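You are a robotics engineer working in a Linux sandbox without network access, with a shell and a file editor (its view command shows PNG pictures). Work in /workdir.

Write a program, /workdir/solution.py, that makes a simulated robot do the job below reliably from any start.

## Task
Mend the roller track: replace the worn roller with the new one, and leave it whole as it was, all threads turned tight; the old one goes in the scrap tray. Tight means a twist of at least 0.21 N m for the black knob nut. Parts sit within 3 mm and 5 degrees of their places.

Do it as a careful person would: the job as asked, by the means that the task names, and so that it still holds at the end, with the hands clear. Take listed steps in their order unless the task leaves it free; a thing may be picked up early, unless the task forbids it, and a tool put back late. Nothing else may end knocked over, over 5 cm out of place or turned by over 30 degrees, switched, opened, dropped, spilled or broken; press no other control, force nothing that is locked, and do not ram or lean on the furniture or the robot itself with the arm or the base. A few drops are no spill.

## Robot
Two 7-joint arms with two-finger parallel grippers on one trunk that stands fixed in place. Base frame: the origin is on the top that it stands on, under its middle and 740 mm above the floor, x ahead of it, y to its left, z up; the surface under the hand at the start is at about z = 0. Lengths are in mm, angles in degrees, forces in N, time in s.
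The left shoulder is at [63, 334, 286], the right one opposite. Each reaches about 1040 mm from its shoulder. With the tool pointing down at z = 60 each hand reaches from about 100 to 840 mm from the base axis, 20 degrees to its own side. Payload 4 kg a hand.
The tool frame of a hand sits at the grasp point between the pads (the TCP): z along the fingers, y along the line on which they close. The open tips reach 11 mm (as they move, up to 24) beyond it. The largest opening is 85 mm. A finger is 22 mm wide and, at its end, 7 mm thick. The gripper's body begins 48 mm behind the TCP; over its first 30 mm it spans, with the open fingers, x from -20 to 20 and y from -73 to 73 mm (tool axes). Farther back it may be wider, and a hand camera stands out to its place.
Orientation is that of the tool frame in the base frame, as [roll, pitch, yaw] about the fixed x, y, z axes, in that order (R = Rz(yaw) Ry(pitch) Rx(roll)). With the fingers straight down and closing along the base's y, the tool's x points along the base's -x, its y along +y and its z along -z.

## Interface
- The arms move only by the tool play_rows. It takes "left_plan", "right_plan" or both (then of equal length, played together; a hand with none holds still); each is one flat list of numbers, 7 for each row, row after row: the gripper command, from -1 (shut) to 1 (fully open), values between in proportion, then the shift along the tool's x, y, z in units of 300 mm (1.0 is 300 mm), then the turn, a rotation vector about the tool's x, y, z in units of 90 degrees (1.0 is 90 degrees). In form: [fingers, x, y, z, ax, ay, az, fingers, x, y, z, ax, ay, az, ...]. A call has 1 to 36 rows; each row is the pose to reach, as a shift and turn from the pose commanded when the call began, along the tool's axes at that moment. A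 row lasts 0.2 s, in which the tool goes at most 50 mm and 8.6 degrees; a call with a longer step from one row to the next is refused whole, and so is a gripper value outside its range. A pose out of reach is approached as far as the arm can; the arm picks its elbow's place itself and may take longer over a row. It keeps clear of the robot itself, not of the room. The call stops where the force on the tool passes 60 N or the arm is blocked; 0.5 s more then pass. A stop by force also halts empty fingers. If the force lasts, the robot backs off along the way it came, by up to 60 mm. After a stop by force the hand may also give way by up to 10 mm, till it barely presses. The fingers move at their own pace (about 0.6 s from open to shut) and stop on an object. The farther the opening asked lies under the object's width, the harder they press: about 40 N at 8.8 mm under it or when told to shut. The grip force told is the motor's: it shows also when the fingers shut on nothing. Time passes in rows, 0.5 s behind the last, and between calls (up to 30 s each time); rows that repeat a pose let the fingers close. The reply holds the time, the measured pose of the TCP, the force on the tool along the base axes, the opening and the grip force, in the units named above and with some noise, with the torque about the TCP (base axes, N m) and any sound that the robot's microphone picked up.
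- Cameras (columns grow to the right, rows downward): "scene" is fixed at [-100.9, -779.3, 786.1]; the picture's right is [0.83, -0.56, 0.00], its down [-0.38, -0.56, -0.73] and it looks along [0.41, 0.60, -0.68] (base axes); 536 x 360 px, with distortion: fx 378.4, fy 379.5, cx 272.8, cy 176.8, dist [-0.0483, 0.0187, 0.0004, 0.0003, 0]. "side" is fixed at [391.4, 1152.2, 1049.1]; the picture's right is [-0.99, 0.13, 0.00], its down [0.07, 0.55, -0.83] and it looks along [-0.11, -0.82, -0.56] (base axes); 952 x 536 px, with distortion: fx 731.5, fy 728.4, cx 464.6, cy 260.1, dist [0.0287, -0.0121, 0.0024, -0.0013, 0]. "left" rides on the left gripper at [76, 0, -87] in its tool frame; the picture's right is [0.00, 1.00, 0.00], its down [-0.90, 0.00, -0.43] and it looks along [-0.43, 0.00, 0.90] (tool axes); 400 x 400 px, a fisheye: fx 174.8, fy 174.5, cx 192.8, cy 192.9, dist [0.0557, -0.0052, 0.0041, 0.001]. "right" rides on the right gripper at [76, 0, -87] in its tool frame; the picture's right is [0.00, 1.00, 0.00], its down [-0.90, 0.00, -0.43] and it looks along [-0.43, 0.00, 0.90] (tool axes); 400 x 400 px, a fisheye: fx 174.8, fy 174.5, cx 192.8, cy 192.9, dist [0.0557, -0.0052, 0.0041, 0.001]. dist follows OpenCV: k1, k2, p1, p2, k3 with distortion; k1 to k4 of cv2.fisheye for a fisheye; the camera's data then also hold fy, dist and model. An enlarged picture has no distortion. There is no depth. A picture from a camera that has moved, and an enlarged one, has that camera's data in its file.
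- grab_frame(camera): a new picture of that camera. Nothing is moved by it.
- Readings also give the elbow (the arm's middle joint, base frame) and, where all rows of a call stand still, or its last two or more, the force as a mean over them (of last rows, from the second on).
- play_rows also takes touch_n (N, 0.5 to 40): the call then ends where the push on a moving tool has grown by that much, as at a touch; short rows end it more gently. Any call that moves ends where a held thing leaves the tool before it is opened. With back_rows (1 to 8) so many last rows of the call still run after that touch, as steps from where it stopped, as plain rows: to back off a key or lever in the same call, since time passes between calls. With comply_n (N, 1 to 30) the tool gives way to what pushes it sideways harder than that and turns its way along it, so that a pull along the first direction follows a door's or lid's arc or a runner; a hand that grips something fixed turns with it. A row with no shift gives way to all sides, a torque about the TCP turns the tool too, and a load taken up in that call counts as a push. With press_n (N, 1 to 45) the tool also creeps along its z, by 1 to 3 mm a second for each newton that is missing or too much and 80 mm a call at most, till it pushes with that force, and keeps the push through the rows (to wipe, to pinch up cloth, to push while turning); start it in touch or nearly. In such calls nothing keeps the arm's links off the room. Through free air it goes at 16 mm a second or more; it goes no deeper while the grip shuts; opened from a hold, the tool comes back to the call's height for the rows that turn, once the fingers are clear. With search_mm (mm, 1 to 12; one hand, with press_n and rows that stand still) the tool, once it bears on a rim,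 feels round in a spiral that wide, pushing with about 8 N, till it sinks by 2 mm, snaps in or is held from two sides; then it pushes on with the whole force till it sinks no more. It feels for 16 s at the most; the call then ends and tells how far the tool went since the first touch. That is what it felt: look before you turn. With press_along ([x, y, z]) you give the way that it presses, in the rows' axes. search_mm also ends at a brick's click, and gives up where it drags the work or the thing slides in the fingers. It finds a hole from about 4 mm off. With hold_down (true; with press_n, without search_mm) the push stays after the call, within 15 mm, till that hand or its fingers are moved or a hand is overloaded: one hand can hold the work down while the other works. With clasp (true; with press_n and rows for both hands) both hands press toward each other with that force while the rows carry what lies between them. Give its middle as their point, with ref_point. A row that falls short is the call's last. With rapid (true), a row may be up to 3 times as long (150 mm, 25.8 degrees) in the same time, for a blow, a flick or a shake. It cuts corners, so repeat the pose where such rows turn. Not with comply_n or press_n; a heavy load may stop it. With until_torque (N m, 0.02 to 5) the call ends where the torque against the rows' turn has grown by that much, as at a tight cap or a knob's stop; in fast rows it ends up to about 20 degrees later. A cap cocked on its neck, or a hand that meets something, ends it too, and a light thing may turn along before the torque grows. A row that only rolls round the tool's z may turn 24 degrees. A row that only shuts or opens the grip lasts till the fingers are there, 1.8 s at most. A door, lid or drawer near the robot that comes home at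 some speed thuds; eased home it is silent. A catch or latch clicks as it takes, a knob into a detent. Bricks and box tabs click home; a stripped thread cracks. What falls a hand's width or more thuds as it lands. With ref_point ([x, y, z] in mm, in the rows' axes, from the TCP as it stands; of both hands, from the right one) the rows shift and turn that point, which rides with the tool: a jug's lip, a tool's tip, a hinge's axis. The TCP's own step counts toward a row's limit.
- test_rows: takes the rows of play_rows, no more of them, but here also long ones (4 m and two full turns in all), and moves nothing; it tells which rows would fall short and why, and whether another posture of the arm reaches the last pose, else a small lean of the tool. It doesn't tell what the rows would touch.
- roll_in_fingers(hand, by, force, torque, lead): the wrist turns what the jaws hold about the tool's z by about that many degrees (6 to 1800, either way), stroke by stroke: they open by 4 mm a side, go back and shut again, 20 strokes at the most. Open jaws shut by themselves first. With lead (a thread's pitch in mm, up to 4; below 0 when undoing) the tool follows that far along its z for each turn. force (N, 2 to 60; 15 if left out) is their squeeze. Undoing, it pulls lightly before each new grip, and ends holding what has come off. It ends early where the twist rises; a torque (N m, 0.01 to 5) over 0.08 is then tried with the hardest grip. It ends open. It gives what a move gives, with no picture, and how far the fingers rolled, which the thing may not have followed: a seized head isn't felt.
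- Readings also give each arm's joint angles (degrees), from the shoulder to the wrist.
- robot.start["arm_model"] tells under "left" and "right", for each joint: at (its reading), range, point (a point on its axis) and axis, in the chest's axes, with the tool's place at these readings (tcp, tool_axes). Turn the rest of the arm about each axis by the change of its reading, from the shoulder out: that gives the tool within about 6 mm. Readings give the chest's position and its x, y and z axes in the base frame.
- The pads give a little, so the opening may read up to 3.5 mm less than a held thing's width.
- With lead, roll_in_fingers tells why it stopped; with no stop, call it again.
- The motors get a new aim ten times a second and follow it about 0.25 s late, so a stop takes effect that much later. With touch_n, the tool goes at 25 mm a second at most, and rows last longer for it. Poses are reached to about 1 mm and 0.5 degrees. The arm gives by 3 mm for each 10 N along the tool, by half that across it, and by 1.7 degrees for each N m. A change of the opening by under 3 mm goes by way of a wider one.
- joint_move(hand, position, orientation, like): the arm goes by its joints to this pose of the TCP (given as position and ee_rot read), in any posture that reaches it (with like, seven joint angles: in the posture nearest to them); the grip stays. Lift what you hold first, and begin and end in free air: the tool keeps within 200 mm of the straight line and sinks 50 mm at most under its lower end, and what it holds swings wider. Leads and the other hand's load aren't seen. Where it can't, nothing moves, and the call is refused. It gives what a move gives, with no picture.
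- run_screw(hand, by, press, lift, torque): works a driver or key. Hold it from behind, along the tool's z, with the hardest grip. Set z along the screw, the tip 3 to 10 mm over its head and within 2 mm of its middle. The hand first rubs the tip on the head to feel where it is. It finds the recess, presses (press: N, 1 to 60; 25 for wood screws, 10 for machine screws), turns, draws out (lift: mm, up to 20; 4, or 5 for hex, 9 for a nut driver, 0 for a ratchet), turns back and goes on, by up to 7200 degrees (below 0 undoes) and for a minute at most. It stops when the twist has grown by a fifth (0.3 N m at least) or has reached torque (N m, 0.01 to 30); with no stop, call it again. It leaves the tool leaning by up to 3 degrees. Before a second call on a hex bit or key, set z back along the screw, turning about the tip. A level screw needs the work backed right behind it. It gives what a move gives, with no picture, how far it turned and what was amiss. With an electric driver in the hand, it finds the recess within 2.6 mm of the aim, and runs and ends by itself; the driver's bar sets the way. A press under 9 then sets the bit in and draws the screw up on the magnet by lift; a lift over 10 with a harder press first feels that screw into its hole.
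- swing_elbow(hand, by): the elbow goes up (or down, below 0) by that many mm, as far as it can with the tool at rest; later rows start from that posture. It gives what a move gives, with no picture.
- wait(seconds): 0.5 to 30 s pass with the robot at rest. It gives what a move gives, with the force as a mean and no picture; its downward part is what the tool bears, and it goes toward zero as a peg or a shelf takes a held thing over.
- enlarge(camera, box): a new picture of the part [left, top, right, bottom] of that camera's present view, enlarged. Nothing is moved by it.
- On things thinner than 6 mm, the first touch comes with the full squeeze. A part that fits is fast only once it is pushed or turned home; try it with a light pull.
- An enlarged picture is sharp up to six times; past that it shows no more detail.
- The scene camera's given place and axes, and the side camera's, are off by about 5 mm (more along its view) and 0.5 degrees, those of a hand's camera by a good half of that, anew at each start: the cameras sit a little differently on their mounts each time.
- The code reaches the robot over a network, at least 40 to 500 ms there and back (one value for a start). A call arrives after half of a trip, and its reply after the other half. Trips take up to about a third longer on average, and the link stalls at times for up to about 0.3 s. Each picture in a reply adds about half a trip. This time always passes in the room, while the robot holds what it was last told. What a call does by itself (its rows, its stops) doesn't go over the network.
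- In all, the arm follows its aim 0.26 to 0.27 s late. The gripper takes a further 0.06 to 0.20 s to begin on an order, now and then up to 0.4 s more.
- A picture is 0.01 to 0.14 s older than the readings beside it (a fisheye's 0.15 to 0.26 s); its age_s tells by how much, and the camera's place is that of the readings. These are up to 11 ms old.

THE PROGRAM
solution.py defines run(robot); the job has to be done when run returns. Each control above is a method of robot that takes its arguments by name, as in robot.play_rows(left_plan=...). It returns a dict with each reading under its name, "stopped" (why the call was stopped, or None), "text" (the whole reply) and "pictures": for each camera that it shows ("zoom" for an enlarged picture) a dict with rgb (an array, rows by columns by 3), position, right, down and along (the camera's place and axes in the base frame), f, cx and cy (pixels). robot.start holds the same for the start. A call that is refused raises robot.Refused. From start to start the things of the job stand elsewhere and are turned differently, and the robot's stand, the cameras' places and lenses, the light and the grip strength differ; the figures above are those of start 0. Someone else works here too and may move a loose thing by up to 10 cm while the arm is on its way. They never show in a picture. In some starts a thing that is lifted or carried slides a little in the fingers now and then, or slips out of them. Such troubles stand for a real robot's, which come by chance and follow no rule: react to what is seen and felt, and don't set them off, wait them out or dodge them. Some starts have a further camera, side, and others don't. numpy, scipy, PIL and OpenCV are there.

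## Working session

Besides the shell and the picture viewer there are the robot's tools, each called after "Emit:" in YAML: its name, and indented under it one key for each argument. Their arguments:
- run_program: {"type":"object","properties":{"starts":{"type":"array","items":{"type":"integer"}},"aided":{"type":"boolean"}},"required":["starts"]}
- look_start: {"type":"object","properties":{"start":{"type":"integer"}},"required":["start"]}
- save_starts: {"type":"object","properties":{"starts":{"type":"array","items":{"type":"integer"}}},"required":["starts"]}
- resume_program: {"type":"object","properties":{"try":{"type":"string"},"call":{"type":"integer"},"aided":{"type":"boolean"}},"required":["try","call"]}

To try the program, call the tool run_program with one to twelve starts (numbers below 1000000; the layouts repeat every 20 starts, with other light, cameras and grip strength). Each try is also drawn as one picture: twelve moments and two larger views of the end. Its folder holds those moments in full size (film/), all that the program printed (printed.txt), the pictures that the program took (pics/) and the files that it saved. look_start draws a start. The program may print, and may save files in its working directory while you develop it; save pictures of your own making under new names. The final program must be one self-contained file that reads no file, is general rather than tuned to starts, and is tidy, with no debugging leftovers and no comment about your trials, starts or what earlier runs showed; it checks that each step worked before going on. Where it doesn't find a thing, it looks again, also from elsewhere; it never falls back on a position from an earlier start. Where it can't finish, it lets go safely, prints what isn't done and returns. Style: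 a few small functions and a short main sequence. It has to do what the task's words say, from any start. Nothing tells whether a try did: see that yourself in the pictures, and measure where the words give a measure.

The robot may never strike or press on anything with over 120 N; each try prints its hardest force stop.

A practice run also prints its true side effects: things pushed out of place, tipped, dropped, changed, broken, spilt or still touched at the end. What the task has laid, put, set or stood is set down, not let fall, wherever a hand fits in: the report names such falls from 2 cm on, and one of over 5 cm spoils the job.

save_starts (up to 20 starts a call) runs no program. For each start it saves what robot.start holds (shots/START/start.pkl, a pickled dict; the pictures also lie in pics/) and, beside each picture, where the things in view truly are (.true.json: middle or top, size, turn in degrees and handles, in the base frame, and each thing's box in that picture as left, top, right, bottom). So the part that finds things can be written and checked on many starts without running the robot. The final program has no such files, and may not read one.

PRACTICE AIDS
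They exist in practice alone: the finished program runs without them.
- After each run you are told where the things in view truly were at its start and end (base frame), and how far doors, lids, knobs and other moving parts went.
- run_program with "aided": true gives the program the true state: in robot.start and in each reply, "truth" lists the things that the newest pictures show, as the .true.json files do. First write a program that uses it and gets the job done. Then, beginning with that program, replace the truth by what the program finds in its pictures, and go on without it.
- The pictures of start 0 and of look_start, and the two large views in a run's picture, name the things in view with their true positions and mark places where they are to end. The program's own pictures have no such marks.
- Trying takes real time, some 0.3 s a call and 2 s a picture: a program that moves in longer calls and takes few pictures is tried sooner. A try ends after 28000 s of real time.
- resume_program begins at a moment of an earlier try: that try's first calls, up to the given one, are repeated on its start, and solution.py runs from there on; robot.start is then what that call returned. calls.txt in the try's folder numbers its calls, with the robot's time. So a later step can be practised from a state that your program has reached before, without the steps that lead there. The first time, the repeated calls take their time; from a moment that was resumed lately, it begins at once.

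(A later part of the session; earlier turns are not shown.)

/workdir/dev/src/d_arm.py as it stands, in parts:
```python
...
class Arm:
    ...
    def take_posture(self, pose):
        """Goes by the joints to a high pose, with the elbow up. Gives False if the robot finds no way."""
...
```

Emit:
run_program:
  starts: [700,701,702,703,704,705,706,707,708,709,710,711]
  aided: true

```text
start 700: the program ran to its end; ended at 1788 s after 633 calls; force stops 0; side effects: none; picture: runs/040_start700/film.png
truly, at the start (base frame, mm): roller middle [290.0, -85.0, 36.0], turned -90.0 degrees; roller middle [290.0, -135.0, 36.0], turned -90.0 degrees; roller middle [290.0, -185.0, 36.0], turned -90.0 degrees; roller middle [290.0, -235.0, 36.0], turned -90.0 degrees; roller middle [256.0, 106.0, 28.0], turned -89.0 degrees; roller middle [290.0, -335.0, 36.0], turned -90.0 degrees; guide rail middle [222.0, -210.0, 54.0], turned -90.0 degrees; guide rail middle [358.0, -210.0, 54.0], turned -90.0 degrees; black knob nut middle [222.0, -210.0, 70.0], turned -90.0 degrees; black knob nut middle [358.0, -210.0, 70.0], turned -90.0 degrees; worn roller middle [290.0, -285.0, 36.0], turned -90.0 degrees; scrap tray top [300.0, -510.0, 4.0], turned -90.0 degrees; leaflet middle [537.0, -214.0, 133.0], turned -99.0 degrees; scrap tray middle [300.0, -510.0, 18.0], turned -90.0 degrees; roller rest middle [256.0, 107.0, 17.0], turned -89.0 degrees
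truly, at the end (base frame, mm): roller middle [290.0, -85.0, 36.0], turned -90.0 degrees; roller middle [290.0, -135.0, 36.0], turned -90.0 degrees; roller middle [290.0, -184.0, 36.0], turned -90.0 degrees; roller middle [290.0, -234.0, 36.0], turned -90.0 degrees; roller middle [290.0, -285.0, 36.0], turned -90.0 degrees; roller middle [290.0, -334.0, 36.0], turned -90.0 degrees; guide rail middle [223.0, -210.0, 54.0], turned -90.0 degrees; guide rail middle [358.0, -211.0, 54.0], turned -90.0 degrees; black knob nut middle [222.0, -210.0, 69.0], turned 170.0 degrees; black knob nut middle [358.0, -210.0, 69.0], turned 112.0 degrees; worn roller middle [301.0, -509.0, 18.0], turned -90.0 degrees; scrap tray top [300.0, -510.0, 4.0], turned -90.0 degrees; scrap tray middle [300.0, -510.0, 18.0], turned -90.0 degrees; roller rest middle [245.0, 119.0, 17.0], turned -84.0 degrees
 621.5 Trouble: the far rail did not come up.
 658.4 Trouble: the far rail did not come up.
 729.1 Trouble: the far rail did not come up.
 803.3 Trouble: the far rail is not in the fingers.
 873.0 Trouble: the far rail is not in the fingers.
 931.0 Trouble: the far rail is not in the fingers.
1009.4 Trouble: the far rail is not seen in its place.
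1130.7 Trouble: the far knob is not in the fingers.
1246.5 Trouble: the far knob was upside down.
1573.4 Trouble: the near knob is not in the fingers. 
END 1787.5 searches 2

start 701: the program ran to its end; ended at 1073 s after 359 calls; force stops 0; side effects: none; picture: runs/040_start701/film.png
truly, at the start (base frame, mm): roller middle [290.0, -135.0, 36.0], turned -90.0 degrees; roller middle [290.0, -185.0, 36.0], turned -90.0 degrees; roller middle [290.0, -235.0, 36.0], turned -90.0 degrees; roller middle [290.0, -285.0, 36.0], turned -90.0 degrees; roller middle [364.0, 23.0, 28.0], turned -58.0 degrees; roller middle [290.0, -385.0, 36.0], turned -90.0 degrees; guide rail middle [222.0, -260.0, 54.0], turned -90.0 degrees; guide rail middle [358.0, -260.0, 54.0], turned -90.0 degrees; black knob nut middle [222.0, -260.0, 70.0], turned -90.0 degrees; black knob nut middle [358.0, -260.0, 70.0], turned -90.0 degrees; worn roller middle [290.0, -335.0, 36.0], turned -90.0 degrees; scrap tray top [300.0, -560.0, 4.0], turned -90.0 degrees; leaflet middle [548.0, -326.0, 133.0], turned -83.0 degrees; scrap tray middle [300.0, -560.0, 18.0], turned -90.0 degrees; roller rest middle [363.0, 24.0, 17.0], turned -58.0 degrees; signal lamp middle [370.0, 270.0, 45.0], turned -90.0 degrees
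truly, at the end (base frame, mm): roller middle [290.0, -135.0, 36.0], turned -90.0 degrees; roller middle [290.0, -185.0, 36.0], turned -90.0 degrees; roller middle [290.0, -235.0, 36.0], turned -90.0 degrees; roller middle [290.0, -285.0, 36.0], turned -90.0 degrees; roller middle [290.0, -335.0, 36.0], turned -90.0 degrees; roller middle [290.0, -385.0, 36.0], turned -90.0 degrees; guide rail middle [222.0, -260.0, 54.0], turned -90.0 degrees; guide rail middle [358.0, -260.0, 54.0], turned -90.0 degrees; black knob nut middle [222.0, -260.0, 69.0], turned -10.0 degrees; black knob nut middle [358.0, -260.0, 69.0], turned -80.0 degrees; worn roller middle [301.0, -557.0, 18.0], turned -90.0 degrees; scrap tray top [300.0, -560.0, 4.0], turned -90.0 degrees; leaflet middle [548.0, -326.0, 133.0], turned -83.0 degrees; scrap tray middle [300.0, -560.0, 18.0], turned -90.0 degrees; roller rest middle [364.0, 22.0, 17.0], turned -58.0 degrees
 
END 1073.0 searches 1

start 702: the program ran to its end; ended at 968 s after 320 calls; force stops 0; side effects: none; picture: runs/040_start702/film.png
truly, at the start (base frame, mm): roller middle [290.0, 115.0, 36.0], turned -90.0 degrees; roller middle [290.0, 65.0, 36.0], turned -90.0 degrees; roller middle [290.0, 15.0, 36.0], turned -90.0 degrees; roller middle [290.0, -35.0, 36.0], turned -90.0 degrees; roller middle [359.0, 240.0, 28.0], turned -124.0 degrees; roller middle [290.0, -135.0, 36.0], turned -90.0 degrees; guide rail middle [222.0, -10.0, 54.0], turned -90.0 degrees; guide rail middle [358.0, -10.0, 54.0], turned -90.0 degrees; black knob nut middle [222.0, -10.0, 70.0], turned -90.0 degrees; black knob nut middle [358.0, -10.0, 70.0], turned -90.0 degrees; worn roller middle [290.0, -85.0,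 36.0], turned -90.0 degrees; scrap tray top [300.0, -310.0, 4.0], turned -90.0 degrees; leaflet middle [560.0, -121.0, 133.0], turned -98.0 degrees; roller rest middle [360.0, 240.0, 17.0], turned -124.0 degrees; scrap tray middle [300.0, -310.0, 18.0], turned -90.0 degrees; signal lamp middle [370.0, 520.0, 45.0], turned -90.0 degrees
truly, at the end (base frame, mm): roller middle [290.0, 115.0, 36.0], turned -90.0 degrees; roller middle [290.0, 65.0, 36.0], turned -90.0 degrees; roller middle [290.0, 15.0, 36.0], turned -90.0 degrees; roller middle [290.0, -35.0, 36.0], turned -90.0 degrees; roller middle [290.0, -85.0, 36.0], turned -90.0 degrees; roller middle [290.0, -135.0, 36.0], turned -90.0 degrees; guide rail middle [222.0, -10.0, 54.0], turned -90.0 degrees; guide rail middle [359.0, -11.0, 54.0], turned -90.0 degrees; black knob nut middle [222.0, -10.0, 69.0], turned -78.0 degrees; black knob nut middle [358.0, -10.0, 69.0], turned 0.0 degrees; worn roller middle [301.0, -308.0, 18.0], turned -90.0 degrees; scrap tray top [300.0, -310.0, 4.0], turned -90.0 degrees; roller rest middle [359.0, 239.0, 17.0], turned -124.0 degrees; leaflet middle [560.0, -121.0, 133.0], turned -98.0 degrees; scrap tray middle [300.0, -310.0, 18.0], turned -90.0 degrees; thumb nut middle [225.0, 595.0, 8.0], turned -90.0 degrees
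 
END  967.8 searches 4

start 703: the program ran to its end; ended at 1087 s after 331 calls; force stops 0; side effects: none; picture: runs/040_start703/film.png
truly, at the start (base frame, mm): roller middle [240.0, 65.0, 36.0], turned -90.0 degrees; roller middle [240.0, 15.0, 36.0], turned -90.0 degrees; roller middle [240.0, -35.0, 36.0], turned -90.0 degrees; roller middle [240.0, -85.0, 36.0], turned -90.0 degrees; roller middle [129.0, 192.0, 28.0], turned -61.0 degrees; roller middle [240.0, -185.0, 36.0], turned -90.0 degrees; guide rail middle [172.0, -60.0, 54.0], turned -90.0 degrees; guide rail middle [308.0, -60.0, 54.0], turned -90.0 degrees; black knob nut middle [172.0, -60.0, 70.0], turned -90.0 degrees; black knob nut middle [308.0, -60.0, 70.0], turned -90.0 degrees; worn roller middle [240.0, -135.0, 36.0], turned -90.0 degrees; scrap tray top [250.0, -360.0, 4.0], turned -90.0 degrees; leaflet middle [482.0, -10.0, 133.0], turned -87.0 degrees; scrap tray middle [250.0, -360.0, 18.0], turned -90.0 degrees
truly, at the end (base frame, mm): roller middle [240.0, 65.0, 36.0], turned -90.0 degrees; roller middle [240.0, 15.0, 36.0], turned -90.0 degrees; roller middle [240.0, -35.0, 36.0], turned -90.0 degrees; roller middle [240.0, -85.0, 36.0], turned -90.0 degrees; roller middle [239.0, -135.0, 36.0], turned -90.0 degrees; roller middle [240.0, -185.0, 36.0], turned -90.0 degrees; guide rail middle [172.0, -59.0, 54.0], turned -90.0 degrees; guide rail middle [308.0, -59.0, 54.0], turned -90.0 degrees; black knob nut middle [172.0, -60.0, 69.0], turned 70.0 degrees; black knob nut middle [308.0, -60.0, 69.0], turned -120.0 degrees; worn roller middle [252.0, -358.0, 18.0], turned -90.0 degrees; scrap tray top [250.0, -360.0, 4.0], turned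 -90.0 degrees; leaflet middle [482.0, -10.0, 133.0], turned -87.0 degrees; roller rest middle [128.0, 192.0, 17.0], turned -61.0 degrees; scrap tray middle [250.0, -360.0, 18.0], turned -90.0 degrees; contact head middle [320.0, 570.0, 29.0], turned -90.0 degrees
 587.6 Trouble: the far rail is not in the fingers. 
END 1087.1 searches 1

start 704: the program ran to its end; ended at 1098 s after 360 calls; force stops 0; side effects: none; picture: runs/040_start704/film.png
truly, at the start (base frame, mm): roller middle [240.0, -135.0, 36.0], turned -90.0 degrees; roller middle [240.0, -185.0, 36.0], turned -90.0 degrees; roller middle [240.0, -235.0, 36.0], turned -90.0 degrees; roller middle [240.0, -285.0, 36.0], turned -90.0 degrees; roller middle [303.0, 35.0, 28.0], turned -79.0 degrees; roller middle [240.0, -385.0, 36.0], turned -90.0 degrees; guide rail middle [172.0, -260.0, 54.0], turned -90.0 degrees; guide rail middle [308.0, -260.0, 54.0], turned -90.0 degrees; black knob nut middle [172.0, -260.0, 70.0], turned -90.0 degrees; black knob nut middle [308.0, -260.0, 70.0], turned -90.0 degrees; worn roller middle [240.0, -335.0, 36.0], turned -90.0 degrees; scrap tray top [250.0, -560.0, 4.0], turned -90.0 degrees; scrap tray middle [250.0, -560.0, 18.0], turned -90.0 degrees; leaflet middle [474.0, -287.0, 133.0], turned -92.0 degrees; roller rest middle [303.0, 36.0, 17.0], turned -79.0 degrees
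truly, at the end (base frame, mm): roller middle [240.0, -135.0, 36.0], turned -90.0 degrees; roller middle [240.0, -185.0, 36.0], turned -90.0 degrees; roller middle [240.0, -235.0, 36.0], turned -90.0 degrees; roller middle [240.0, -285.0, 36.0], turned -90.0 degrees; roller middle [241.0, -335.0, 36.0], turned -90.0 degrees; roller middle [240.0, -385.0, 36.0], turned -90.0 degrees; guide rail middle [172.0, -259.0, 54.0], turned -90.0 degrees; guide rail middle [309.0, -261.0, 54.0], turned -90.0 degrees; black knob nut middle [172.0, -260.0, 69.0], turned -26.0 degrees; black knob nut middle [308.0, -260.0, 69.0], turned -125.0 degrees; worn roller middle [251.0, -558.0, 18.0], turned -90.0 degrees; scrap tray top [250.0, -560.0, 4.0], turned -90.0 degrees; leaflet middle [474.0, -287.0, 133.0], turned -92.0 degrees; scrap tray middle [250.0, -560.0, 18.0], turned -90.0 degrees; roller rest middle [303.0, 36.0, 17.0], turned -79.0 degrees
 
END 1098.4 searches 2

start 705: the program ran to its end; ended at 1121 s after 367 calls; force stops 0; side effects: none; picture: runs/040_start705/film.png
truly, at the start (base frame, mm): roller middle [290.0, -185.0, 36.0], turned -90.0 degrees; roller middle [290.0, -235.0, 36.0], turned -90.0 degrees; roller middle [290.0, -285.0, 36.0], turned -90.0 degrees; roller middle [290.0, -335.0, 36.0], turned -90.0 degrees; roller middle [317.0, -32.0, 28.0], turned -57.0 degrees; roller middle [290.0, -435.0, 36.0], turned -90.0 degrees; guide rail middle [222.0, -310.0, 54.0], turned -90.0 degrees; guide rail middle [358.0, -310.0, 54.0], turned -90.0 degrees; black knob nut middle [222.0, -310.0, 70.0], turned -90.0 degrees; black knob nut middle [358.0, -310.0, 70.0], turned -90.0 degrees; worn roller middle [290.0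, -385.0, 36.0], turned -90.0 degrees; scrap tray top [300.0, -610.0, 4.0], turned -90.0 degrees; scrap tray middle [300.0, -610.0, 18.0], turned -90.0 degrees; roller rest middle [317.0, -31.0, 17.0], turned -57.0 degrees; leaflet middle [604.0, -433.0, 133.0], turned -93.0 degrees; signal lamp middle [370.0, 220.0, 45.0], turned -90.0 degrees
truly, at the end (base frame, mm): roller middle [290.0, -185.0, 36.0], turned -90.0 degrees; roller middle [290.0, -235.0, 36.0], turned -90.0 degrees; roller middle [290.0, -285.0, 36.0], turned -90.0 degrees; roller middle [290.0, -335.0, 36.0], turned -90.0 degrees; roller middle [291.0, -385.0, 36.0], turned -90.0 degrees; roller middle [290.0, -435.0, 36.0], turned -90.0 degrees; guide rail middle [222.0, -310.0, 54.0], turned -90.0 degrees; guide rail middle [358.0, -310.0, 54.0], turned -90.0 degrees; black knob nut middle [222.0, -310.0, 69.0], turned -111.0 degrees; black knob nut middle [358.0, -310.0, 69.0], turned -111.0 degrees; worn roller middle [302.0, -613.0, 18.0], turned -90.0 degrees; scrap tray top [300.0, -610.0, 4.0], turned -90.0 degrees; roller rest middle [317.0, -31.0, 17.0], turned -57.0 degrees; scrap tray middle [300.0, -610.0, 18.0], turned -90.0 degrees; leaflet middle [604.0, -433.0, 133.0], turned -93.0 degrees; yellow cell nest middle [275.0, 842.0, 6.0], turned -90.0 degrees
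 718.7 Trouble: the far knob is not in the fingers. 
END 1121.1 searches 0

start 706: the program ran to its end; ended at 1005 s after 318 calls; force stops 0; side effects: none; picture: runs/040_start706/film.png
truly, at the start (base frame, mm): roller middle [290.0, 115.0, 36.0], turned -90.0 degrees; roller middle [290.0, 65.0, 36.0], turned -90.0 degrees; roller middle [290.0, 15.0, 36.0], turned -90.0 degrees; roller middle [290.0, -35.0, 36.0], turned -90.0 degrees; roller middle [206.0, 275.0, 28.0], turned -72.0 degrees; roller middle [290.0, -135.0, 36.0], turned -90.0 degrees; guide rail middle [222.0, -10.0, 54.0], turned -90.0 degrees; guide rail middle [358.0, -10.0, 54.0], turned -90.0 degrees; black knob nut middle [222.0, -10.0, 70.0], turned -90.0 degrees; black knob nut middle [358.0, -10.0, 70.0], turned -90.0 degrees; worn roller middle [290.0, -85.0, 36.0], turned -90.0 degrees; scrap tray top [300.0, -310.0, 4.0], turned -90.0 degrees; leaflet middle [501.0, 21.0, 133.0], turned -90.0 degrees; scrap tray middle [300.0, -310.0, 18.0], turned -90.0 degrees; roller rest middle [206.0, 276.0, 17.0], turned -72.0 degrees; signal lamp middle [370.0, 520.0, 45.0], turned -90.0 degrees
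truly, at the end (base frame, mm): roller middle [290.0, 115.0, 36.0], turned -90.0 degrees; roller middle [290.0, 65.0, 36.0], turned -90.0 degrees; roller middle [290.0, 15.0, 36.0], turned -90.0 degrees; roller middle [290.0, -35.0, 36.0], turned -90.0 degrees; roller middle [290.0, -85.0, 36.0], turned -90.0 degrees; roller middle [290.0, -135.0, 36.0], turned -90.0 degrees; guide rail middle [221.0, -11.0, 54.0], turned -90.0 degrees; guide rail middle [358.0, -10.0, 54.0], turned -90.0 degrees; black knob nut middle [222.0, -10.0, 69.0], turned -120.0 degrees; black knob nut middle [358.0, -10.0, 69.0], turned 0.0 degrees; worn roller middle [300.0, -312.0, 18.0], turned -90.0 degrees; scrap tray top [300.0, -310.0, 4.0], turned -90.0 degrees; leaflet middle [501.0, 21.0, 133.0], turned -90.0 degrees; roller rest middle [207.0, 274.0, 17.0], turned -72.0 degrees; scrap tray middle [300.0, -310.0, 18.0], turned -90.0 degrees; thumb nut middle [225.0, 595.0, 8.0], turned -90.0 degrees
 
END 1004.7 searches 2

start 707: the program ran to its end; ended at 1141 s after 372 calls; force stops 0; side effects: none; picture: runs/040_start707/film.png
truly, at the start (base frame, mm): roller middle [240.0, -85.0, 36.0], turned -90.0 degrees; roller middle [240.0, -135.0, 36.0], turned -90.0 degrees; roller middle [240.0, -185.0, 36.0], turned -90.0 degrees; roller middle [240.0, -235.0, 36.0], turned -90.0 degrees; roller middle [159.0, 27.0, 28.0], turned -77.0 degrees; roller middle [240.0, -335.0, 36.0], turned -90.0 degrees; guide rail middle [172.0, -210.0, 54.0], turned -90.0 degrees; guide rail middle [308.0, -210.0, 54.0], turned -90.0 degrees; black knob nut middle [172.0, -210.0, 70.0], turned -90.0 degrees; black knob nut middle [308.0, -210.0, 70.0], turned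 -90.0 degrees; worn roller middle [240.0, -285.0, 36.0], turned -90.0 degrees; scrap tray top [250.0, -510.0, 4.0], turned -90.0 degrees; leaflet middle [476.0, -104.0, 133.0], turned -80.0 degrees; scrap tray middle [250.0, -510.0, 18.0], turned -90.0 degrees
truly, at the end (base frame, mm): roller middle [240.0, -85.0, 36.0], turned -90.0 degrees; roller middle [240.0, -135.0, 36.0], turned -90.0 degrees; roller middle [240.0, -185.0, 36.0], turned -90.0 degrees; roller middle [240.0, -235.0, 36.0], turned -90.0 degrees; roller middle [240.0, -285.0, 36.0], turned -90.0 degrees; roller middle [240.0, -335.0, 36.0], turned -90.0 degrees; guide rail middle [171.0, -210.0, 54.0], turned -90.0 degrees; guide rail middle [308.0, -210.0, 54.0], turned -90.0 degrees; black knob nut middle [172.0, -210.0, 69.0], turned 0.0 degrees; black knob nut middle [308.0, -210.0, 69.0], turned -96.0 degrees; worn roller middle [252.0, -510.0, 18.0], turned -90.0 degrees; scrap tray top [250.0, -510.0, 4.0], turned -90.0 degrees; roller rest middle [159.0, 27.0, 17.0], turned -77.0 degrees; leaflet middle [487.0, -101.0, 133.0], turned -82.0 degrees; scrap tray middle [250.0, -510.0, 18.0], turned -90.0 degrees
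 492.5 Trouble: the far rail did not come up. 
END 1141.3 searches 1

start 708: the program ran to its end; ended at 1151 s after 378 calls; force stops 0; side effects: none; picture: runs/040_start708/film.png
truly, at the start (base frame, mm): roller middle [240.0, -85.0, 36.0], turned -90.0 degrees; roller middle [240.0, -135.0, 36.0], turned -90.0 degrees; roller middle [240.0, -185.0, 36.0], turned -90.0 degrees; roller middle [240.0, -235.0, 36.0], turned -90.0 degrees; roller middle [177.0, 21.0, 28.0], turned -78.0 degrees; roller middle [240.0, -335.0, 36.0], turned -90.0 degrees; guide rail middle [172.0, -210.0, 54.0], turned -90.0 degrees; guide rail middle [308.0, -210.0, 54.0], turned -90.0 degrees; black knob nut middle [172.0, -210.0, 70.0], turned -90.0 degrees; black knob nut middle [308.0, -210.0, 70.0], turned -90.0 degrees; worn roller middle [240.0, -285.0, 36.0], turned -90.0 degrees; scrap tray top [250.0, -510.0, 4.0], turned -90.0 degrees; leaflet middle [517.0, -290.0, 133.0], turned -78.0 degrees; scrap tray middle [250.0, -510.0, 18.0], turned -90.0 degrees; roller rest middle [177.0, 22.0, 17.0], turned -78.0 degrees
truly, at the end (base frame, mm): roller middle [240.0, -85.0, 36.0], turned -90.0 degrees; roller middle [240.0, -135.0, 36.0], turned -90.0 degrees; roller middle [240.0, -185.0, 36.0], turned -90.0 degrees; roller middle [240.0, -235.0, 36.0], turned -90.0 degrees; roller middle [240.0, -285.0, 36.0], turned -90.0 degrees; roller middle [240.0, -335.0, 36.0], turned -90.0 degrees; guide rail middle [171.0, -210.0, 54.0], turned -90.0 degrees; guide rail middle [307.0, -211.0, 54.0], turned -90.0 degrees; black knob nut middle [172.0, -210.0, 69.0], turned -38.0 degrees; black knob nut middle [308.0, -210.0, 69.0], turned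 -40.0 degrees; worn roller middle [251.0, -508.0, 18.0], turned -90.0 degrees; scrap tray top [250.0, -510.0, 4.0], turned -90.0 degrees; roller rest middle [177.0, 20.0, 17.0], turned -77.0 degrees; leaflet middle [517.0, -290.0, 133.0], turned -78.0 degrees; scrap tray middle [250.0, -510.0, 18.0], turned -90.0 degrees
 433.8 Trouble: the near rail did not come up. 
END 1151.3 searches 3

start 709: the program ran to its end; ended at 1077 s after 355 calls; force stops 0; side effects: none; picture: runs/040_start709/film.png
truly, at the start (base frame, mm): roller middle [240.0, -285.0, 36.0], turned -90.0 degrees; roller middle [240.0, -335.0, 36.0], turned -90.0 degrees; roller middle [240.0, -385.0, 36.0], turned -90.0 degrees; roller middle [240.0, -435.0, 36.0], turned -90.0 degrees; roller middle [146.0, -110.0, 28.0], turned -98.0 degrees; roller middle [240.0, -535.0, 36.0], turned -90.0 degrees; guide rail middle [172.0, -410.0, 54.0], turned -90.0 degrees; guide rail middle [308.0, -410.0, 54.0], turned -90.0 degrees; black knob nut middle [172.0, -410.0, 70.0], turned -90.0 degrees; black knob nut middle [308.0, -410.0, 70.0], turned -90.0 degrees; worn roller middle [240.0, -485.0, 36.0], turned -90.0 degrees; scrap tray top [250.0, -710.0, 4.0], turned -90.0 degrees; leaflet middle [468.0, -377.0, 133.0], turned -95.0 degrees; signal lamp middle [320.0, 120.0, 45.0], turned -90.0 degrees; scrap tray middle [250.0, -710.0, 18.0], turned -90.0 degrees; contact head middle [320.0, 170.0, 29.0], turned -90.0 degrees
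truly, at the end (base frame, mm): roller middle [240.0, -285.0, 36.0], turned -90.0 degrees; roller middle [240.0, -335.0, 36.0], turned -90.0 degrees; roller middle [240.0, -385.0, 36.0], turned -90.0 degrees; roller middle [240.0, -435.0, 36.0], turned -90.0 degrees; roller middle [240.0, -485.0, 36.0], turned -90.0 degrees; roller middle [240.0, -535.0, 36.0], turned -90.0 degrees; guide rail middle [172.0, -411.0, 54.0], turned -90.0 degrees; guide rail middle [308.0, -411.0, 54.0], turned -90.0 degrees; black knob nut middle [172.0, -410.0, 69.0], turned 174.0 degrees; black knob nut middle [308.0, -410.0, 69.0], turned -91.0 degrees; worn roller middle [252.0, -709.0, 18.0], turned -90.0 degrees; scrap tray top [250.0, -710.0, 4.0], turned -90.0 degrees; leaflet middle [468.0, -377.0, 133.0], turned -95.0 degrees; scrap tray middle [250.0, -710.0, 18.0], turned -90.0 degrees; roller rest middle [146.0, -109.0, 17.0], turned -98.0 degrees; yellow cell nest middle [225.0, 742.0, 6.0], turned -90.0 degrees
 
END 1076.7 searches 0

start 710: the program ran to its end; ended at 1119 s after 350 calls; force stops 0; side effects: none; picture: runs/040_start710/film.png
truly, at the start (base frame, mm): roller middle [290.0, -85.0, 36.0], turned -90.0 degrees; roller middle [290.0, -135.0, 36.0], turned -90.0 degrees; roller middle [290.0, -185.0, 36.0], turned -90.0 degrees; roller middle [290.0, -235.0, 36.0], turned -90.0 degrees; roller middle [292.0, 39.0, 28.0], turned -98.0 degrees; roller middle [290.0, -335.0, 36.0], turned -90.0 degrees; guide rail middle [222.0, -210.0, 54.0], turned -90.0 degrees; guide rail middle [358.0, -210.0, 54.0], turned -90.0 degrees; black knob nut middle [222.0, -210.0, 70.0], turned -90.0 degrees; black knob nut middle [358.0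, -210.0, 70.0], turned -90.0 degrees; worn roller middle [290.0, -285.0, 36.0], turned -90.0 degrees; scrap tray top [300.0, -510.0, 4.0], turned -90.0 degrees; leaflet middle [552.0, -77.0, 133.0], turned -87.0 degrees; scrap tray middle [300.0, -510.0, 18.0], turned -90.0 degrees; roller rest middle [292.0, 40.0, 17.0], turned -98.0 degrees
truly, at the end (base frame, mm): roller middle [290.0, -85.0, 36.0], turned -90.0 degrees; roller middle [290.0, -135.0, 36.0], turned -90.0 degrees; roller middle [290.0, -185.0, 36.0], turned -90.0 degrees; roller middle [290.0, -235.0, 36.0], turned -90.0 degrees; roller middle [290.0, -285.0, 36.0], turned -90.0 degrees; roller middle [290.0, -335.0, 36.0], turned -90.0 degrees; guide rail middle [222.0, -210.0, 54.0], turned -90.0 degrees; guide rail middle [359.0, -211.0, 54.0], turned -90.0 degrees; black knob nut middle [222.0, -210.0, 69.0], turned -99.0 degrees; black knob nut middle [358.0, -210.0, 69.0], turned 160.0 degrees; worn roller middle [300.0, -507.0, 18.0], turned -90.0 degrees; scrap tray top [300.0, -510.0, 4.0], turned -90.0 degrees; roller rest middle [292.0, 39.0, 17.0], turned -98.0 degrees; leaflet middle [552.0, -77.0, 133.0], turned -87.0 degrees; scrap tray middle [300.0, -510.0, 18.0], turned -90.0 degrees
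 
END 1118.9 searches 3

start 711: the program ran to its end; ended at 1126 s after 358 calls; force stops 0; side effects: none; picture: runs/040_start711/film.png
truly, at the start (base frame, mm): roller middle [290.0, -135.0, 36.0], turned -90.0 degrees; roller middle [290.0, -185.0, 36.0], turned -90.0 degrees; roller middle [290.0, -235.0, 36.0], turned -90.0 degrees; roller middle [290.0, -285.0, 36.0], turned -90.0 degrees; roller middle [242.0, 32.0, 28.0], turned -68.0 degrees; roller middle [290.0, -385.0, 36.0], turned -90.0 degrees; guide rail middle [222.0, -260.0, 54.0], turned -90.0 degrees; guide rail middle [358.0, -260.0, 54.0], turned -90.0 degrees; black knob nut middle [222.0, -260.0, 70.0], turned -90.0 degrees; black knob nut middle [358.0, -260.0, 70.0], turned -90.0 degrees; worn roller middle [290.0, -335.0, 36.0], turned -90.0 degrees; scrap tray top [300.0, -560.0, 4.0], turned -90.0 degrees; leaflet middle [555.0, -164.0, 133.0], turned -80.0 degrees; scrap tray middle [300.0, -560.0, 18.0], turned -90.0 degrees; roller rest middle [242.0, 32.0, 17.0], turned -68.0 degrees; signal lamp middle [370.0, 270.0, 45.0], turned -90.0 degrees
truly, at the end (base frame, mm): roller middle [290.0, -135.0, 36.0], turned -90.0 degrees; roller middle [290.0, -185.0, 36.0], turned -90.0 degrees; roller middle [290.0, -235.0, 36.0], turned -90.0 degrees; roller middle [290.0, -285.0, 36.0], turned -90.0 degrees; roller middle [290.0, -335.0, 36.0], turned -90.0 degrees; roller middle [290.0, -385.0, 36.0], turned -90.0 degrees; guide rail middle [222.0, -260.0, 54.0], turned -90.0 degrees; guide rail middle [358.0, -260.0, 54.0], turned -90.0 degrees; black knob nut middle [222.0, -260.0, 69.0], turned -121.0 degrees; black knob nut middle [358.0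, -260.0, 69.0], turned -84.0 degrees; worn roller middle [301.0, -557.0, 18.0], turned -90.0 degrees; scrap tray top [300.0, -560.0, 4.0], turned -90.0 degrees; leaflet middle [555.0, -164.0, 133.0], turned -80.0 degrees; roller rest middle [242.0, 32.0, 17.0], turned -68.0 degrees; scrap tray middle [300.0, -560.0, 18.0], turned -90.0 degrees
 
END 1126.3 searches 1
```

```bash
cd /workdir/dev; cat > lg.sh <<'E'
#!/bin/bash
# lg.sh run start t0 t1 [width]
grep -v ' twist \|take_posture.*True\|until_torque' /workdir/runs/$(printf %03d $1)_start$2/log.txt | awk -v a=$3 -v b=$4 '$1+0>=a && $1+0<=b' | sed 's/the force on the tool changed by as much as was asked; the commanded pose is now the measured.*/TOUCH/; s/black knob nut/knob/; s/guide rail/rail/; s/  */ /g' | cut -c1-${5:-220}
E
chmod +x lg.sh; ./lg.sh 40 700 590 1130
```

```text
 600.2 fit v038 rail guess [ 352. -704. 8. -179.8 0. 0. ] -> [ 351.5 -705.6 8. -179.7 0. 0. ] sup 0.90 ('TRUE', [351.0, -704.0, 8.0], 180.0, 0) 
 600.2 locate rail 1 fits -> [ 351.5 -705.6 8. -179.7 0. 0. ] ('TRUE', [351.0, -704.0, 8.0], 180.0, 0)
 600.2 > put_in far rail 
 607.0 choose far rail pick [ 351.5 -705.6 27.5 0.3 0. -0. ] place [ 357.9 -209.8 73.5 90.2 0. -0. ] target [ 357.9 -209.8 54. -89.8 0. 0. ]
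 609.8 fit v039 rail guess [ 351.5 -705.6 8. -179.7 0. 0. ] -> [ 350.8 -703.7 8. -179.9 0. 0. ] sup 1.00 ('TRUE', [351.0, -704.0, 8.0], 180.0, 0) 
 609.8 locate rail 1 fits -> [ 350.8 -703.7 8. -179.9 0. 0. ] ('TRUE', [351.0, -704.0, 8.0], 180.0, 0)
 615.7 f 19 ['touch_n'] [ 350. -704.1 26. 0.3 -0.1 0.2] lag [0.8 0.4 1.5] F [0.3, 0.8, 0.4] Tz -0.04 gap 27.4 0.1 J [-48 44 7 101 -8 36 60] 
 616.7 fit v040 rail guess [ 350.8 -703.7 8. -179.9 0. 0. ] -> [ 350.3 -704. 8.7 -180. 0.5 -0. ] sup 1.00 ('TRUE', [351.0, -704.0, 8.0], 180.0, 0) 
 621.5 f 19 ['touch_n'] [ 351.1 -703.1 119.8 0.3 -0.1 0.1] lag [-0.3 -0.6 -0.3] F [-0.3, 0.0, 0.1] Tz -0.02 gap 0.0 19.2 J [-47 34 8 97 -6 50 58] ['heard: thud']
 621.5 !! Trouble: the far rail did not come up.
 621.5 > recover 
 623.6 > survey {'wide': False}
 636.0 fit v043 rail guess [ 350.8 -703.7 8. -179.9 0. 0. ] -> [ 353.1 -703.6 8. -179.3 0. 0. ] sup 0.86 ('TRUE', [352.0, -703.0, 8.0], -180.0, 0) 
 636.0 locate rail 1 fits -> [ 353.1 -703.6 8. -179.3 0. 0. ] ('TRUE', [352.0, -703.0, 8.0], -180.0, 0)
 636.0 > put_in far rail 
 644.0 choose far rail pick [ 353.1 -703.6 27.5 -179.3 0. -0. ] place [ 357.9 -209.8 73.5 -89.8 0. -0. ] target [ 357.9 -209.8 54. -89.8 0. 0. ]
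 646.8 fit v044 rail guess [ 353.1 -703.6 8. -179.3 0. 0. ] -> [ 351.7 -702.5 8. -179.4 0. 0. ] sup 1.00 ('TRUE', [352.0, -703.0, 8.0], -180.0, 0) 
 646.8 locate rail 1 fits -> [ 351.7 -702.5 8. -179.4 0. 0. ] ('TRUE', [352.0, -703.0, 8.0], -180.0, 0)
 652.6 f 19 ['touch_n'] [ 351.2 -702.4 28. -179.3 0. -0.1] lag [ 0.5 -0.1 -0.5] F [0.9, 0.5, 0.4] Tz 0.01 gap 28.0 0.1 J [ -46 43 10 101 -11 37 -117] 
 653.6 fit v045 rail guess [ 351.7 -702.5 8. -179.4 0. 0. ] -> [ 352.4 -702.3 8.5 -179.5 -0.3 0. ] sup 1.00 ('TRUE', [352.0, -703.0, 8.0], -180.0, 0) 
 658.4 f 19 ['touch_n'] [ 352.4 -702.8 110.5 -179.3 0. -0.1] lag [-0.7 0.3 9. ] F [-0.3, -0.5, 0.5] Tz -0.01 gap 0.0 31.8 J [ -44 35 13 98 -10 48 -118] stopped in row 19 (right hand): the held thing left the tool; the co
 658.4 !! Trouble: the far rail did not come up.
 658.4 > recover 
 660.4 > survey {'wide': True}
 710.5 fit v052 rail guess [ 351.7 -702.5 8. -179.4 0. 0. ] -> [ 352.8 -705.2 8. -179.1 0. 0. ] sup 0.85 ('TRUE', [352.0, -705.0, 8.0], -179.0, 0) 
 710.5 locate rail 1 fits -> [ 352.8 -705.2 8. -179.1 0. 0. ] ('TRUE', [352.0, -705.0, 8.0], -179.0, 0)
 710.5 > put_in far rail 
 716.9 choose far rail pick [ 358.5 -705.1 29.9 0.9 25. -0. ] place [ 357.9 -204.1 76. 90.2 25. -0. ] target [ 357.9 -209.8 54. -89.8 0. 0. ]
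 719.8 fit v053 rail guess [ 352.8 -705.2 8. -179.1 0. 0. ] -> [ 351.8 -704.5 8. -179.2 0. 0. ] sup 1.00 ('TRUE', [352.0, -705.0, 8.0], -179.0, 0) 
 719.8 locate rail 1 fits -> [ 351.8 -704.5 8. -179.2 0. 0. ] ('TRUE', [352.0, -705.0, 8.0], -179.0, 0)
 725.7 f 19 ['touch_n'] [ 357.5 -704.2 29.7 0.9 25.1 0.1] lag [ 0. -0.2 0.2] F [-1.0, 0.1, 0.0] Tz -0.01 gap 28.0 0.1 J [-30 56 20 80 1 64 45] 
 726.7 fit v054 rail guess [ 351.8 -704.5 8. -179.2 0. 0. ] -> [ 351.5 -704.4 8.4 -179.3 0.1 -0. ] sup 1.00 ('TRUE', [352.0, -704.0, 8.0], -179.0, 0) 
 729.1 f 19 ['touch_n'] [ 357.5 -704.5 58.1 0.9 25.1 0.1] lag [ 0. 0.1 63.8] F [-0.1, 0.3, 0.6] Tz -0.01 gap 0.0 32.0 J [-30 53 20 80 2 67 45] stopped in row 8 (right hand): the held thing left the tool; the commanded po
 729.1 !! Trouble: the far rail did not come up.
 729.1 > recover 
 731.7 > survey {'wide': True}
 777.1 fit v061 rail guess [ 351.8 -704.5 8. -179.2 0. 0. ] -> [ 352.3 -704.8 8. -179. 0. 0. ] sup 0.79 ('TRUE', [352.0, -704.0, 8.0], -179.0, 0) 
 777.1 locate rail 1 fits -> [ 352.3 -704.8 8. -179. 0. 0. ] ('TRUE', [352.0, -704.0, 8.0], -179.0, 0)
 777.1 > put_in far rail 
 783.6 choose far rail pick [ 405.8 -703.9 29.5 1. 15. -0. ] place [ 357.7 -156.3 75.6 90.2 15. -0. ] target [ 357.9 -209.8 54. -89.8 0. 0. ]
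 786.4 fit v062 rail guess [ 352.3 -704.8 8. -179. 0. 0. ] -> [ 351.4 -704.1 8. -179.1 0. 0. ] sup 1.00 ('TRUE', [352.0, -704.0, 8.0], -179.0, 0) 
 786.4 locate rail 1 fits -> [ 351.4 -704.1 8. -179.1 0. 0. ] ('TRUE', [352.0, -704.0, 8.0], -179.0, 0)
 792.2 f 19 ['touch_n'] [ 404.1 -702.5 30.1 1. 15. -0.1] lag [ 0.8 -0.7 -0.6] F [0.1, -0.2, 0.3] Tz 0.01 gap 28.3 0.1 J [-31 53 19 81 -5 58 48] 
 793.4 fit v063 rail guess [ 351.4 -704.1 8. -179.1 0. 0. ] -> [ 351.3 -703.7 8.2 -179. -0.1 -0. ] sup 0.87 ('TRUE', [352.0, -703.0, 8.0], -179.0, 0) 
 798.2 f 19 ['touch_n'] [ 404.5 -703.3 121.4 1. 14.9 -0.2] lag [0.4 0.1 0.1] F [-0.3, -0.4, -0.8] Tz 0.0 gap 18.0 39.7 J [-30 46 21 78 -4 69 49] 
 803.3 !! Trouble: the far rail is not in the fingers.
 803.3 > recover 
 805.2 > survey {'wide': True}
 847.7 fit v070 rail guess [224. 528. 8. 92. 0. 0.] -> [218.3 544.8 8. 92. 0. 0. ] sup 0.41 ('TRUE', [361.0, -196.0, 55.0], -167.0, 8) 
 847.7 locate rail 10 fits -> [ 361.1 -196.5 54.9 -167. -8.1 -0.1] ('TRUE', [361.0, -196.0, 55.0], -167.0, 8)
 847.7 > put_in far rail 
 866.9 choose far rail pick [ 363.8 -195.9 74.2 13. 8.1 0.1] place [ 357.9 -209.8 73.5 90.2 0. -0. ] target [ 357.9 -209.8 54. -89.8 0. 0. ]
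 869.7 fit v071 rail guess [ 361.1 -196.5 54.9 -167. -8.1 -0.1] -> [ 361.4 -196.7 54.9 -167.1 -8.1 -0.1] sup 1.00 ('TRUE', [361.0, -196.0, 55.0], -167.0, 8) 
 869.7 locate rail 1 fits -> [ 361.4 -196.7 54.9 -167.1 -8.1 -0.1] ('TRUE', [361.0, -196.0, 55.0], -167.0, 8)
 873.0 f 10 ['touch_n'] [ 363.8 -196.3 97.2 12.8 8.1 0. ] lag [ 0.2 0.2 -23. ] F [-0.2, 0.0, 0.0] Tz 0.06 gap 28.6 0.7 J [ 20 27 -2 117 0 43 -10] stopped in row 7 (right hand): the force on the tool changed by as much as
 873.0 !! Trouble: the far rail is not in the fingers.
 873.0 > recover 
 875.0 > survey {'wide': True}
 917.3 fit v078 rail guess [ 361.4 -196.7 54.9 -167.1 -8.1 -0.1] -> [ 361.1 -196.4 54.9 -167. -8.1 -0.1] sup 0.86 ('TRUE', [361.0, -196.0, 55.0], -167.0, 8) 
 917.3 locate rail 1 fits -> [ 361.1 -196.4 54.9 -167. -8.1 -0.1] ('TRUE', [361.0, -196.0, 55.0], -167.0, 8)
 917.3 > put_in far rail 
 917.3 take_posture ('right', False, array([ 371.9, -193.9, 320. , 13.1, 45.1, 0.1]), array([83., 34., 9., 57., -5., 90., 73.]))
 924.7 f 23 [] [ 372. -155.7 319.5 27. 39.9 0.1] lag [ -0.1 -38.2 0.5] F [0.6, 0.5, -1.1] Tz 0.0 gap 38.4 0.0 J [ 24 37 -8 66 2 117 -5] ['right hand out of reach, approached as far as the arm can: row 21 (row 21: joint 6
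 924.7 take_posture ('right', False, array([ 371.9, -193.9, 320. , 13.1, 45.1, 0.1]), array([ 24., 37., -8., 66., 2., 117., -5.]))
 924.7 choose far rail pick [ 371.9 -193.9 75. 13.1 45.1 0.1] place [ 357.9 -201.7 75.4 90.2 37. -0. ] target [ 357.9 -209.8 54. -89.8 0. 0. ]
 927.5 fit v079 rail guess [ 361.1 -196.4 54.9 -167. -8.1 -0.1] -> [ 360.3 -196.5 55.1 -167.3 -8.1 -0. ] sup 1.00 ('TRUE', [361.0, -196.0, 55.0], -167.0, 8) 
 927.5 locate rail 1 fits -> [ 360.3 -196.5 55.1 -167.3 -8.1 -0. ] ('TRUE', [361.0, -196.0, 55.0], -167.0, 8)
 931.0 f 10 ['touch_n'] [ 373.2 -194.5 96.1 12.5 44.5 0. ] lag [ -2.1 0.4 -21. ] F [0.3, 0.4, 0.2] Tz 0.0 gap 28.3 0.1 J [17 53 -4 82 -2 89 -7] stopped in row 8 (right hand): the arm was blocked; the commanded pose is no
 931.0 !! Trouble: the far rail is not in the fingers.
 931.0 > recover 
 933.1 > survey {'wide': True}
 935.5 f 6 [] [ 372.9 -193.8 313.1 12.5 44.4 -0.1] lag [ 0.3 -0.7 6.9] F [-0.8, -0.9, 0.2] Tz 0.01 gap 38.3 0.1 J [ 9 39 -20 69 1 118 -17] ['right hand out of reach, approached as far as the arm can: row 6 (row 6: joint 
 976.4 fit v086 rail guess [ 360.3 -196.5 55.1 -167.3 -8.1 -0. ] -> [ 361.3 -196.4 54.9 -167. -8.1 -0.1] sup 0.93 ('TRUE', [361.0, -196.0, 55.0], -167.0, 8) 
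 976.4 locate rail 1 fits -> [ 361.3 -196.4 54.9 -167. -8.1 -0.1] ('TRUE', [361.0, -196.0, 55.0], -167.0, 8)
 976.4 > put_in far rail 
 982.3 choose far rail pick [ 460.4 -173.6 60.1 13. 8.1 0.1] place [ 357.6 -109.8 73.5 90.2 0. -0. ] target [ 357.9 -209.8 54. -89.8 0. 0. ]
 985.2 fit v087 rail guess [ 361.3 -196.4 54.9 -167. -8.1 -0.1] -> [ 359.3 -197.2 55.2 -167.2 -8.1 -0. ] sup 0.77 ('TRUE', [361.0, -196.0, 55.0], -167.0, 8) 
 985.2 locate rail 1 fits -> [ 359.3 -197.2 55.2 -167.2 -8.1 -0. ] ('TRUE', [361.0, -196.0, 55.0], -167.0, 8)
 989.1 f 9 ['touch_n'] [ 459. -174.6 60.1 12.8 8.1 0.2] lag [-0.5 -0.1 0.3] F [0.5, 0.2, 0.4] Tz -0.04 gap 28.3 0.0 J [ 28 40 11 101 -11 48 2] 
 990.4 fit v088 rail guess [ 359.3 -197.2 55.2 -167.2 -8.1 -0. ] -> [ 359.1 -197.2 55. -167.3 -9. -0. ] sup 0.91 ('TRUE', [361.0, -197.0, 55.0], -167.0, 8) 
 993.1 f 9 ['touch_n'] [ 459.5 -174.4 104.9 12.8 8. 0.1] lag [-1. -0.3 0.3] F [0.0, -0.4, -0.6] Tz 0.01 gap 18.0 39.8 J [ 29 36 13 99 -10 55 2] 
 996.5 fit v089 rail guess [ 358.5 -209.6 99.5 -89.9 0.1 -0.1] -> [ 358.6 -209.9 99. -90.1 -0.3 -0.1] sup 0.71 ('TRUE', [359.0, -208.0, 93.0], -90.0, 4) 
 999.7 f 17 ['touch_n'] [ 358.7 -110.1 110.3 90. -0.2 0.1] lag [ -1.1 0.3 -41.8] F [-0.4, -2.5, -0.6] Tz 0.02 gap 18.0 40.0 J [ 29 25 -9 117 6 38 48] stopped in row 5 (right hand): the force on the tool changed by as muc
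1007.0 f 3 ['press_n', 'press_along', 'search_mm'] [ 358.3 -112.1 73.4 90.2 1.3 1.6] lag [ 0.4 2. 36.9] F [-0.6, 1.5, -1.1] Tz 0.02 gap 18.0 39.8 J [ 30 31 -8 117 7 34 47] stopped in row 3 (right hand): it sank and bears
1007.0 lower True
1009.4 deliver sunk -2.2
1009.4 fit v090 rail guess [ 357.9 -209.8 54. -89.8 0. 0. ] -> [ 359. -212.8 54. -89.8 0. 0. ] sup 0.73 ('TRUE', [358.0, -211.0, 54.0], -90.0, 0) 
1009.4 !! Trouble: the far rail is not seen in its place.
1009.4 > recover 
1011.4 > survey {'wide': True}
1054.2 fit v097 rail guess [ 357.9 -209.8 54. -89.8 0. 0. ] -> [ 357.8 -210.7 54. -89.8 0. 0. ] sup 0.99 ('TRUE', [358.0, -211.0, 54.0], -90.0, 0) 
1054.2 locate rail 1 fits -> [ 357.8 -210.7 54. -89.8 0. 0. ] ('TRUE', [358.0, -211.0, 54.0], -90.0, 0)
1054.2 > put_in far rail 
1054.2 > survey {'wide': False}
1066.8 fit v100 rail guess [ 136. -632. 8. -179.8 0. 0. ] -> [ 137.4 -635. 8. -179.2 0. 0. ] sup 0.92 ('TRUE', [137.0, -633.0, 8.0], -180.0, 0) 
1066.8 locate rail 1 fits -> [ 137.4 -635. 8. -179.2 0. 0. ] ('TRUE', [137.0, -633.0, 8.0], -180.0, 0)
1066.8 > put_in near rail 
1071.3 choose near rail pick [ 140.9 -635. 29.5 0.8 15. -0. ] place [ 221.9 -206.8 75.6 90.2 15. -0. ] target [ 221.9 -210.3 54. -89.8 0. 0. ]
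1074.1 fit v101 rail guess [ 137.4 -635. 8. -179.2 0. 0. ] -> [ 136.8 -632.8 8. -179.5 0. 0. ] sup 1.00 ('TRUE', [137.0, -633.0, 8.0], -180.0, 0) 
1074.1 locate rail 1 fits -> [ 136.8 -632.8 8. -179.5 0. 0. ] ('TRUE', [137.0, -633.0, 8.0], -180.0, 0)
1079.9 f 19 ['touch_n'] [ 140.2 -632.8 29.8 0.7 15. 0.2] lag [ 0.1 0. -0.3] F [0.3, -0.6, 0.5] Tz 0.0 gap 28.5 0.0 J [-56 36 8 126 19 26 46] 
1081.0 fit v102 rail guess [ 136.8 -632.8 8. -179.5 0. 0. ] -> [ 136.1 -633. 8.7 -179.6 0.4 -0. ] sup 0.95 ('TRUE', [137.0, -633.0, 8.0], -180.0, 0) 
1085.7 f 19 ['touch_n'] [ 140.9 -632.8 122.1 0.6 15. -0. ] lag [-0.6 0. -0.6] F [0.2, 0.6, -0.6] Tz -0.02 gap 17.9 40.1 J [-57 22 6 122 16 44 51] 
1090.5 fit v103 rail guess [ 221. -211.9 99.3 -89.8 -0. -0.1] -> [ 221.3 -212.2 99.4 -89.9 0. -0.1] sup 1.00 ('TRUE', [221.0, -212.0, 98.0], -90.0, 0) 
1096.2 f 17 ['touch_n'] [ 222.5 -206.1 76.2 90.2 15. 0.1] lag [-0.6 -0.7 -5.6] F [0.1, -0.6, -0.8] Tz -0.01 gap 17.9 40.1 J [ 28 26 -29 138 36 37 1] stopped in row 17 (right hand): the force on the tool changed by as muc
1096.2 lower True
1098.7 deliver sunk -0.6
1098.7 fit v104 rail guess [ 221.9 -210.3 54. -89.8 0. 0. ] -> [ 223. -210. 54. -89.9 0. 0. ] sup 1.00 ('TRUE', [223.0, -210.0, 54.0], -90.0, 0) 
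1098.7 > survey {'wide': False}
1111.0 fit v107 knob guess [364. 28. 7.5 135.2 0. 0. ] -> [349.5 32.5 7.5 135.2 0. 0. ] sup 0.30 ('TRUE', [285.0, 77.0, 8.0], 175.0, 180) 
1111.0 locate knob 11 fits -> [284.3 77.4 7.5 135.2 0. 0. ] ('TRUE', [285.0, 77.0, 8.0], 175.0, 180)
1111.0 > screw_on far knob 
1121.9 choose far knob pick [284.3 77.4 26. 45.2 0. -0. ] place [ 357.9 -209.8 94. 30.2 0. -0. ] target [ 357.9 -209.8 75.5 30.2 0. 0. ]
1124.7 fit v108 knob guess [284.3 77.4 7.5 135.2 0. 0. ] -> [285.5 78. 7.5 135.2 0. 0. ] sup 0.78 ('TRUE', [285.0, 77.0, 8.0], 175.0, 180) 
1124.7 locate knob 1 fits -> [285.5 78. 7.5 135.2 0. 0. ] ('TRUE', [285.0, 77.0, 8.0], 175.0, 180)
```

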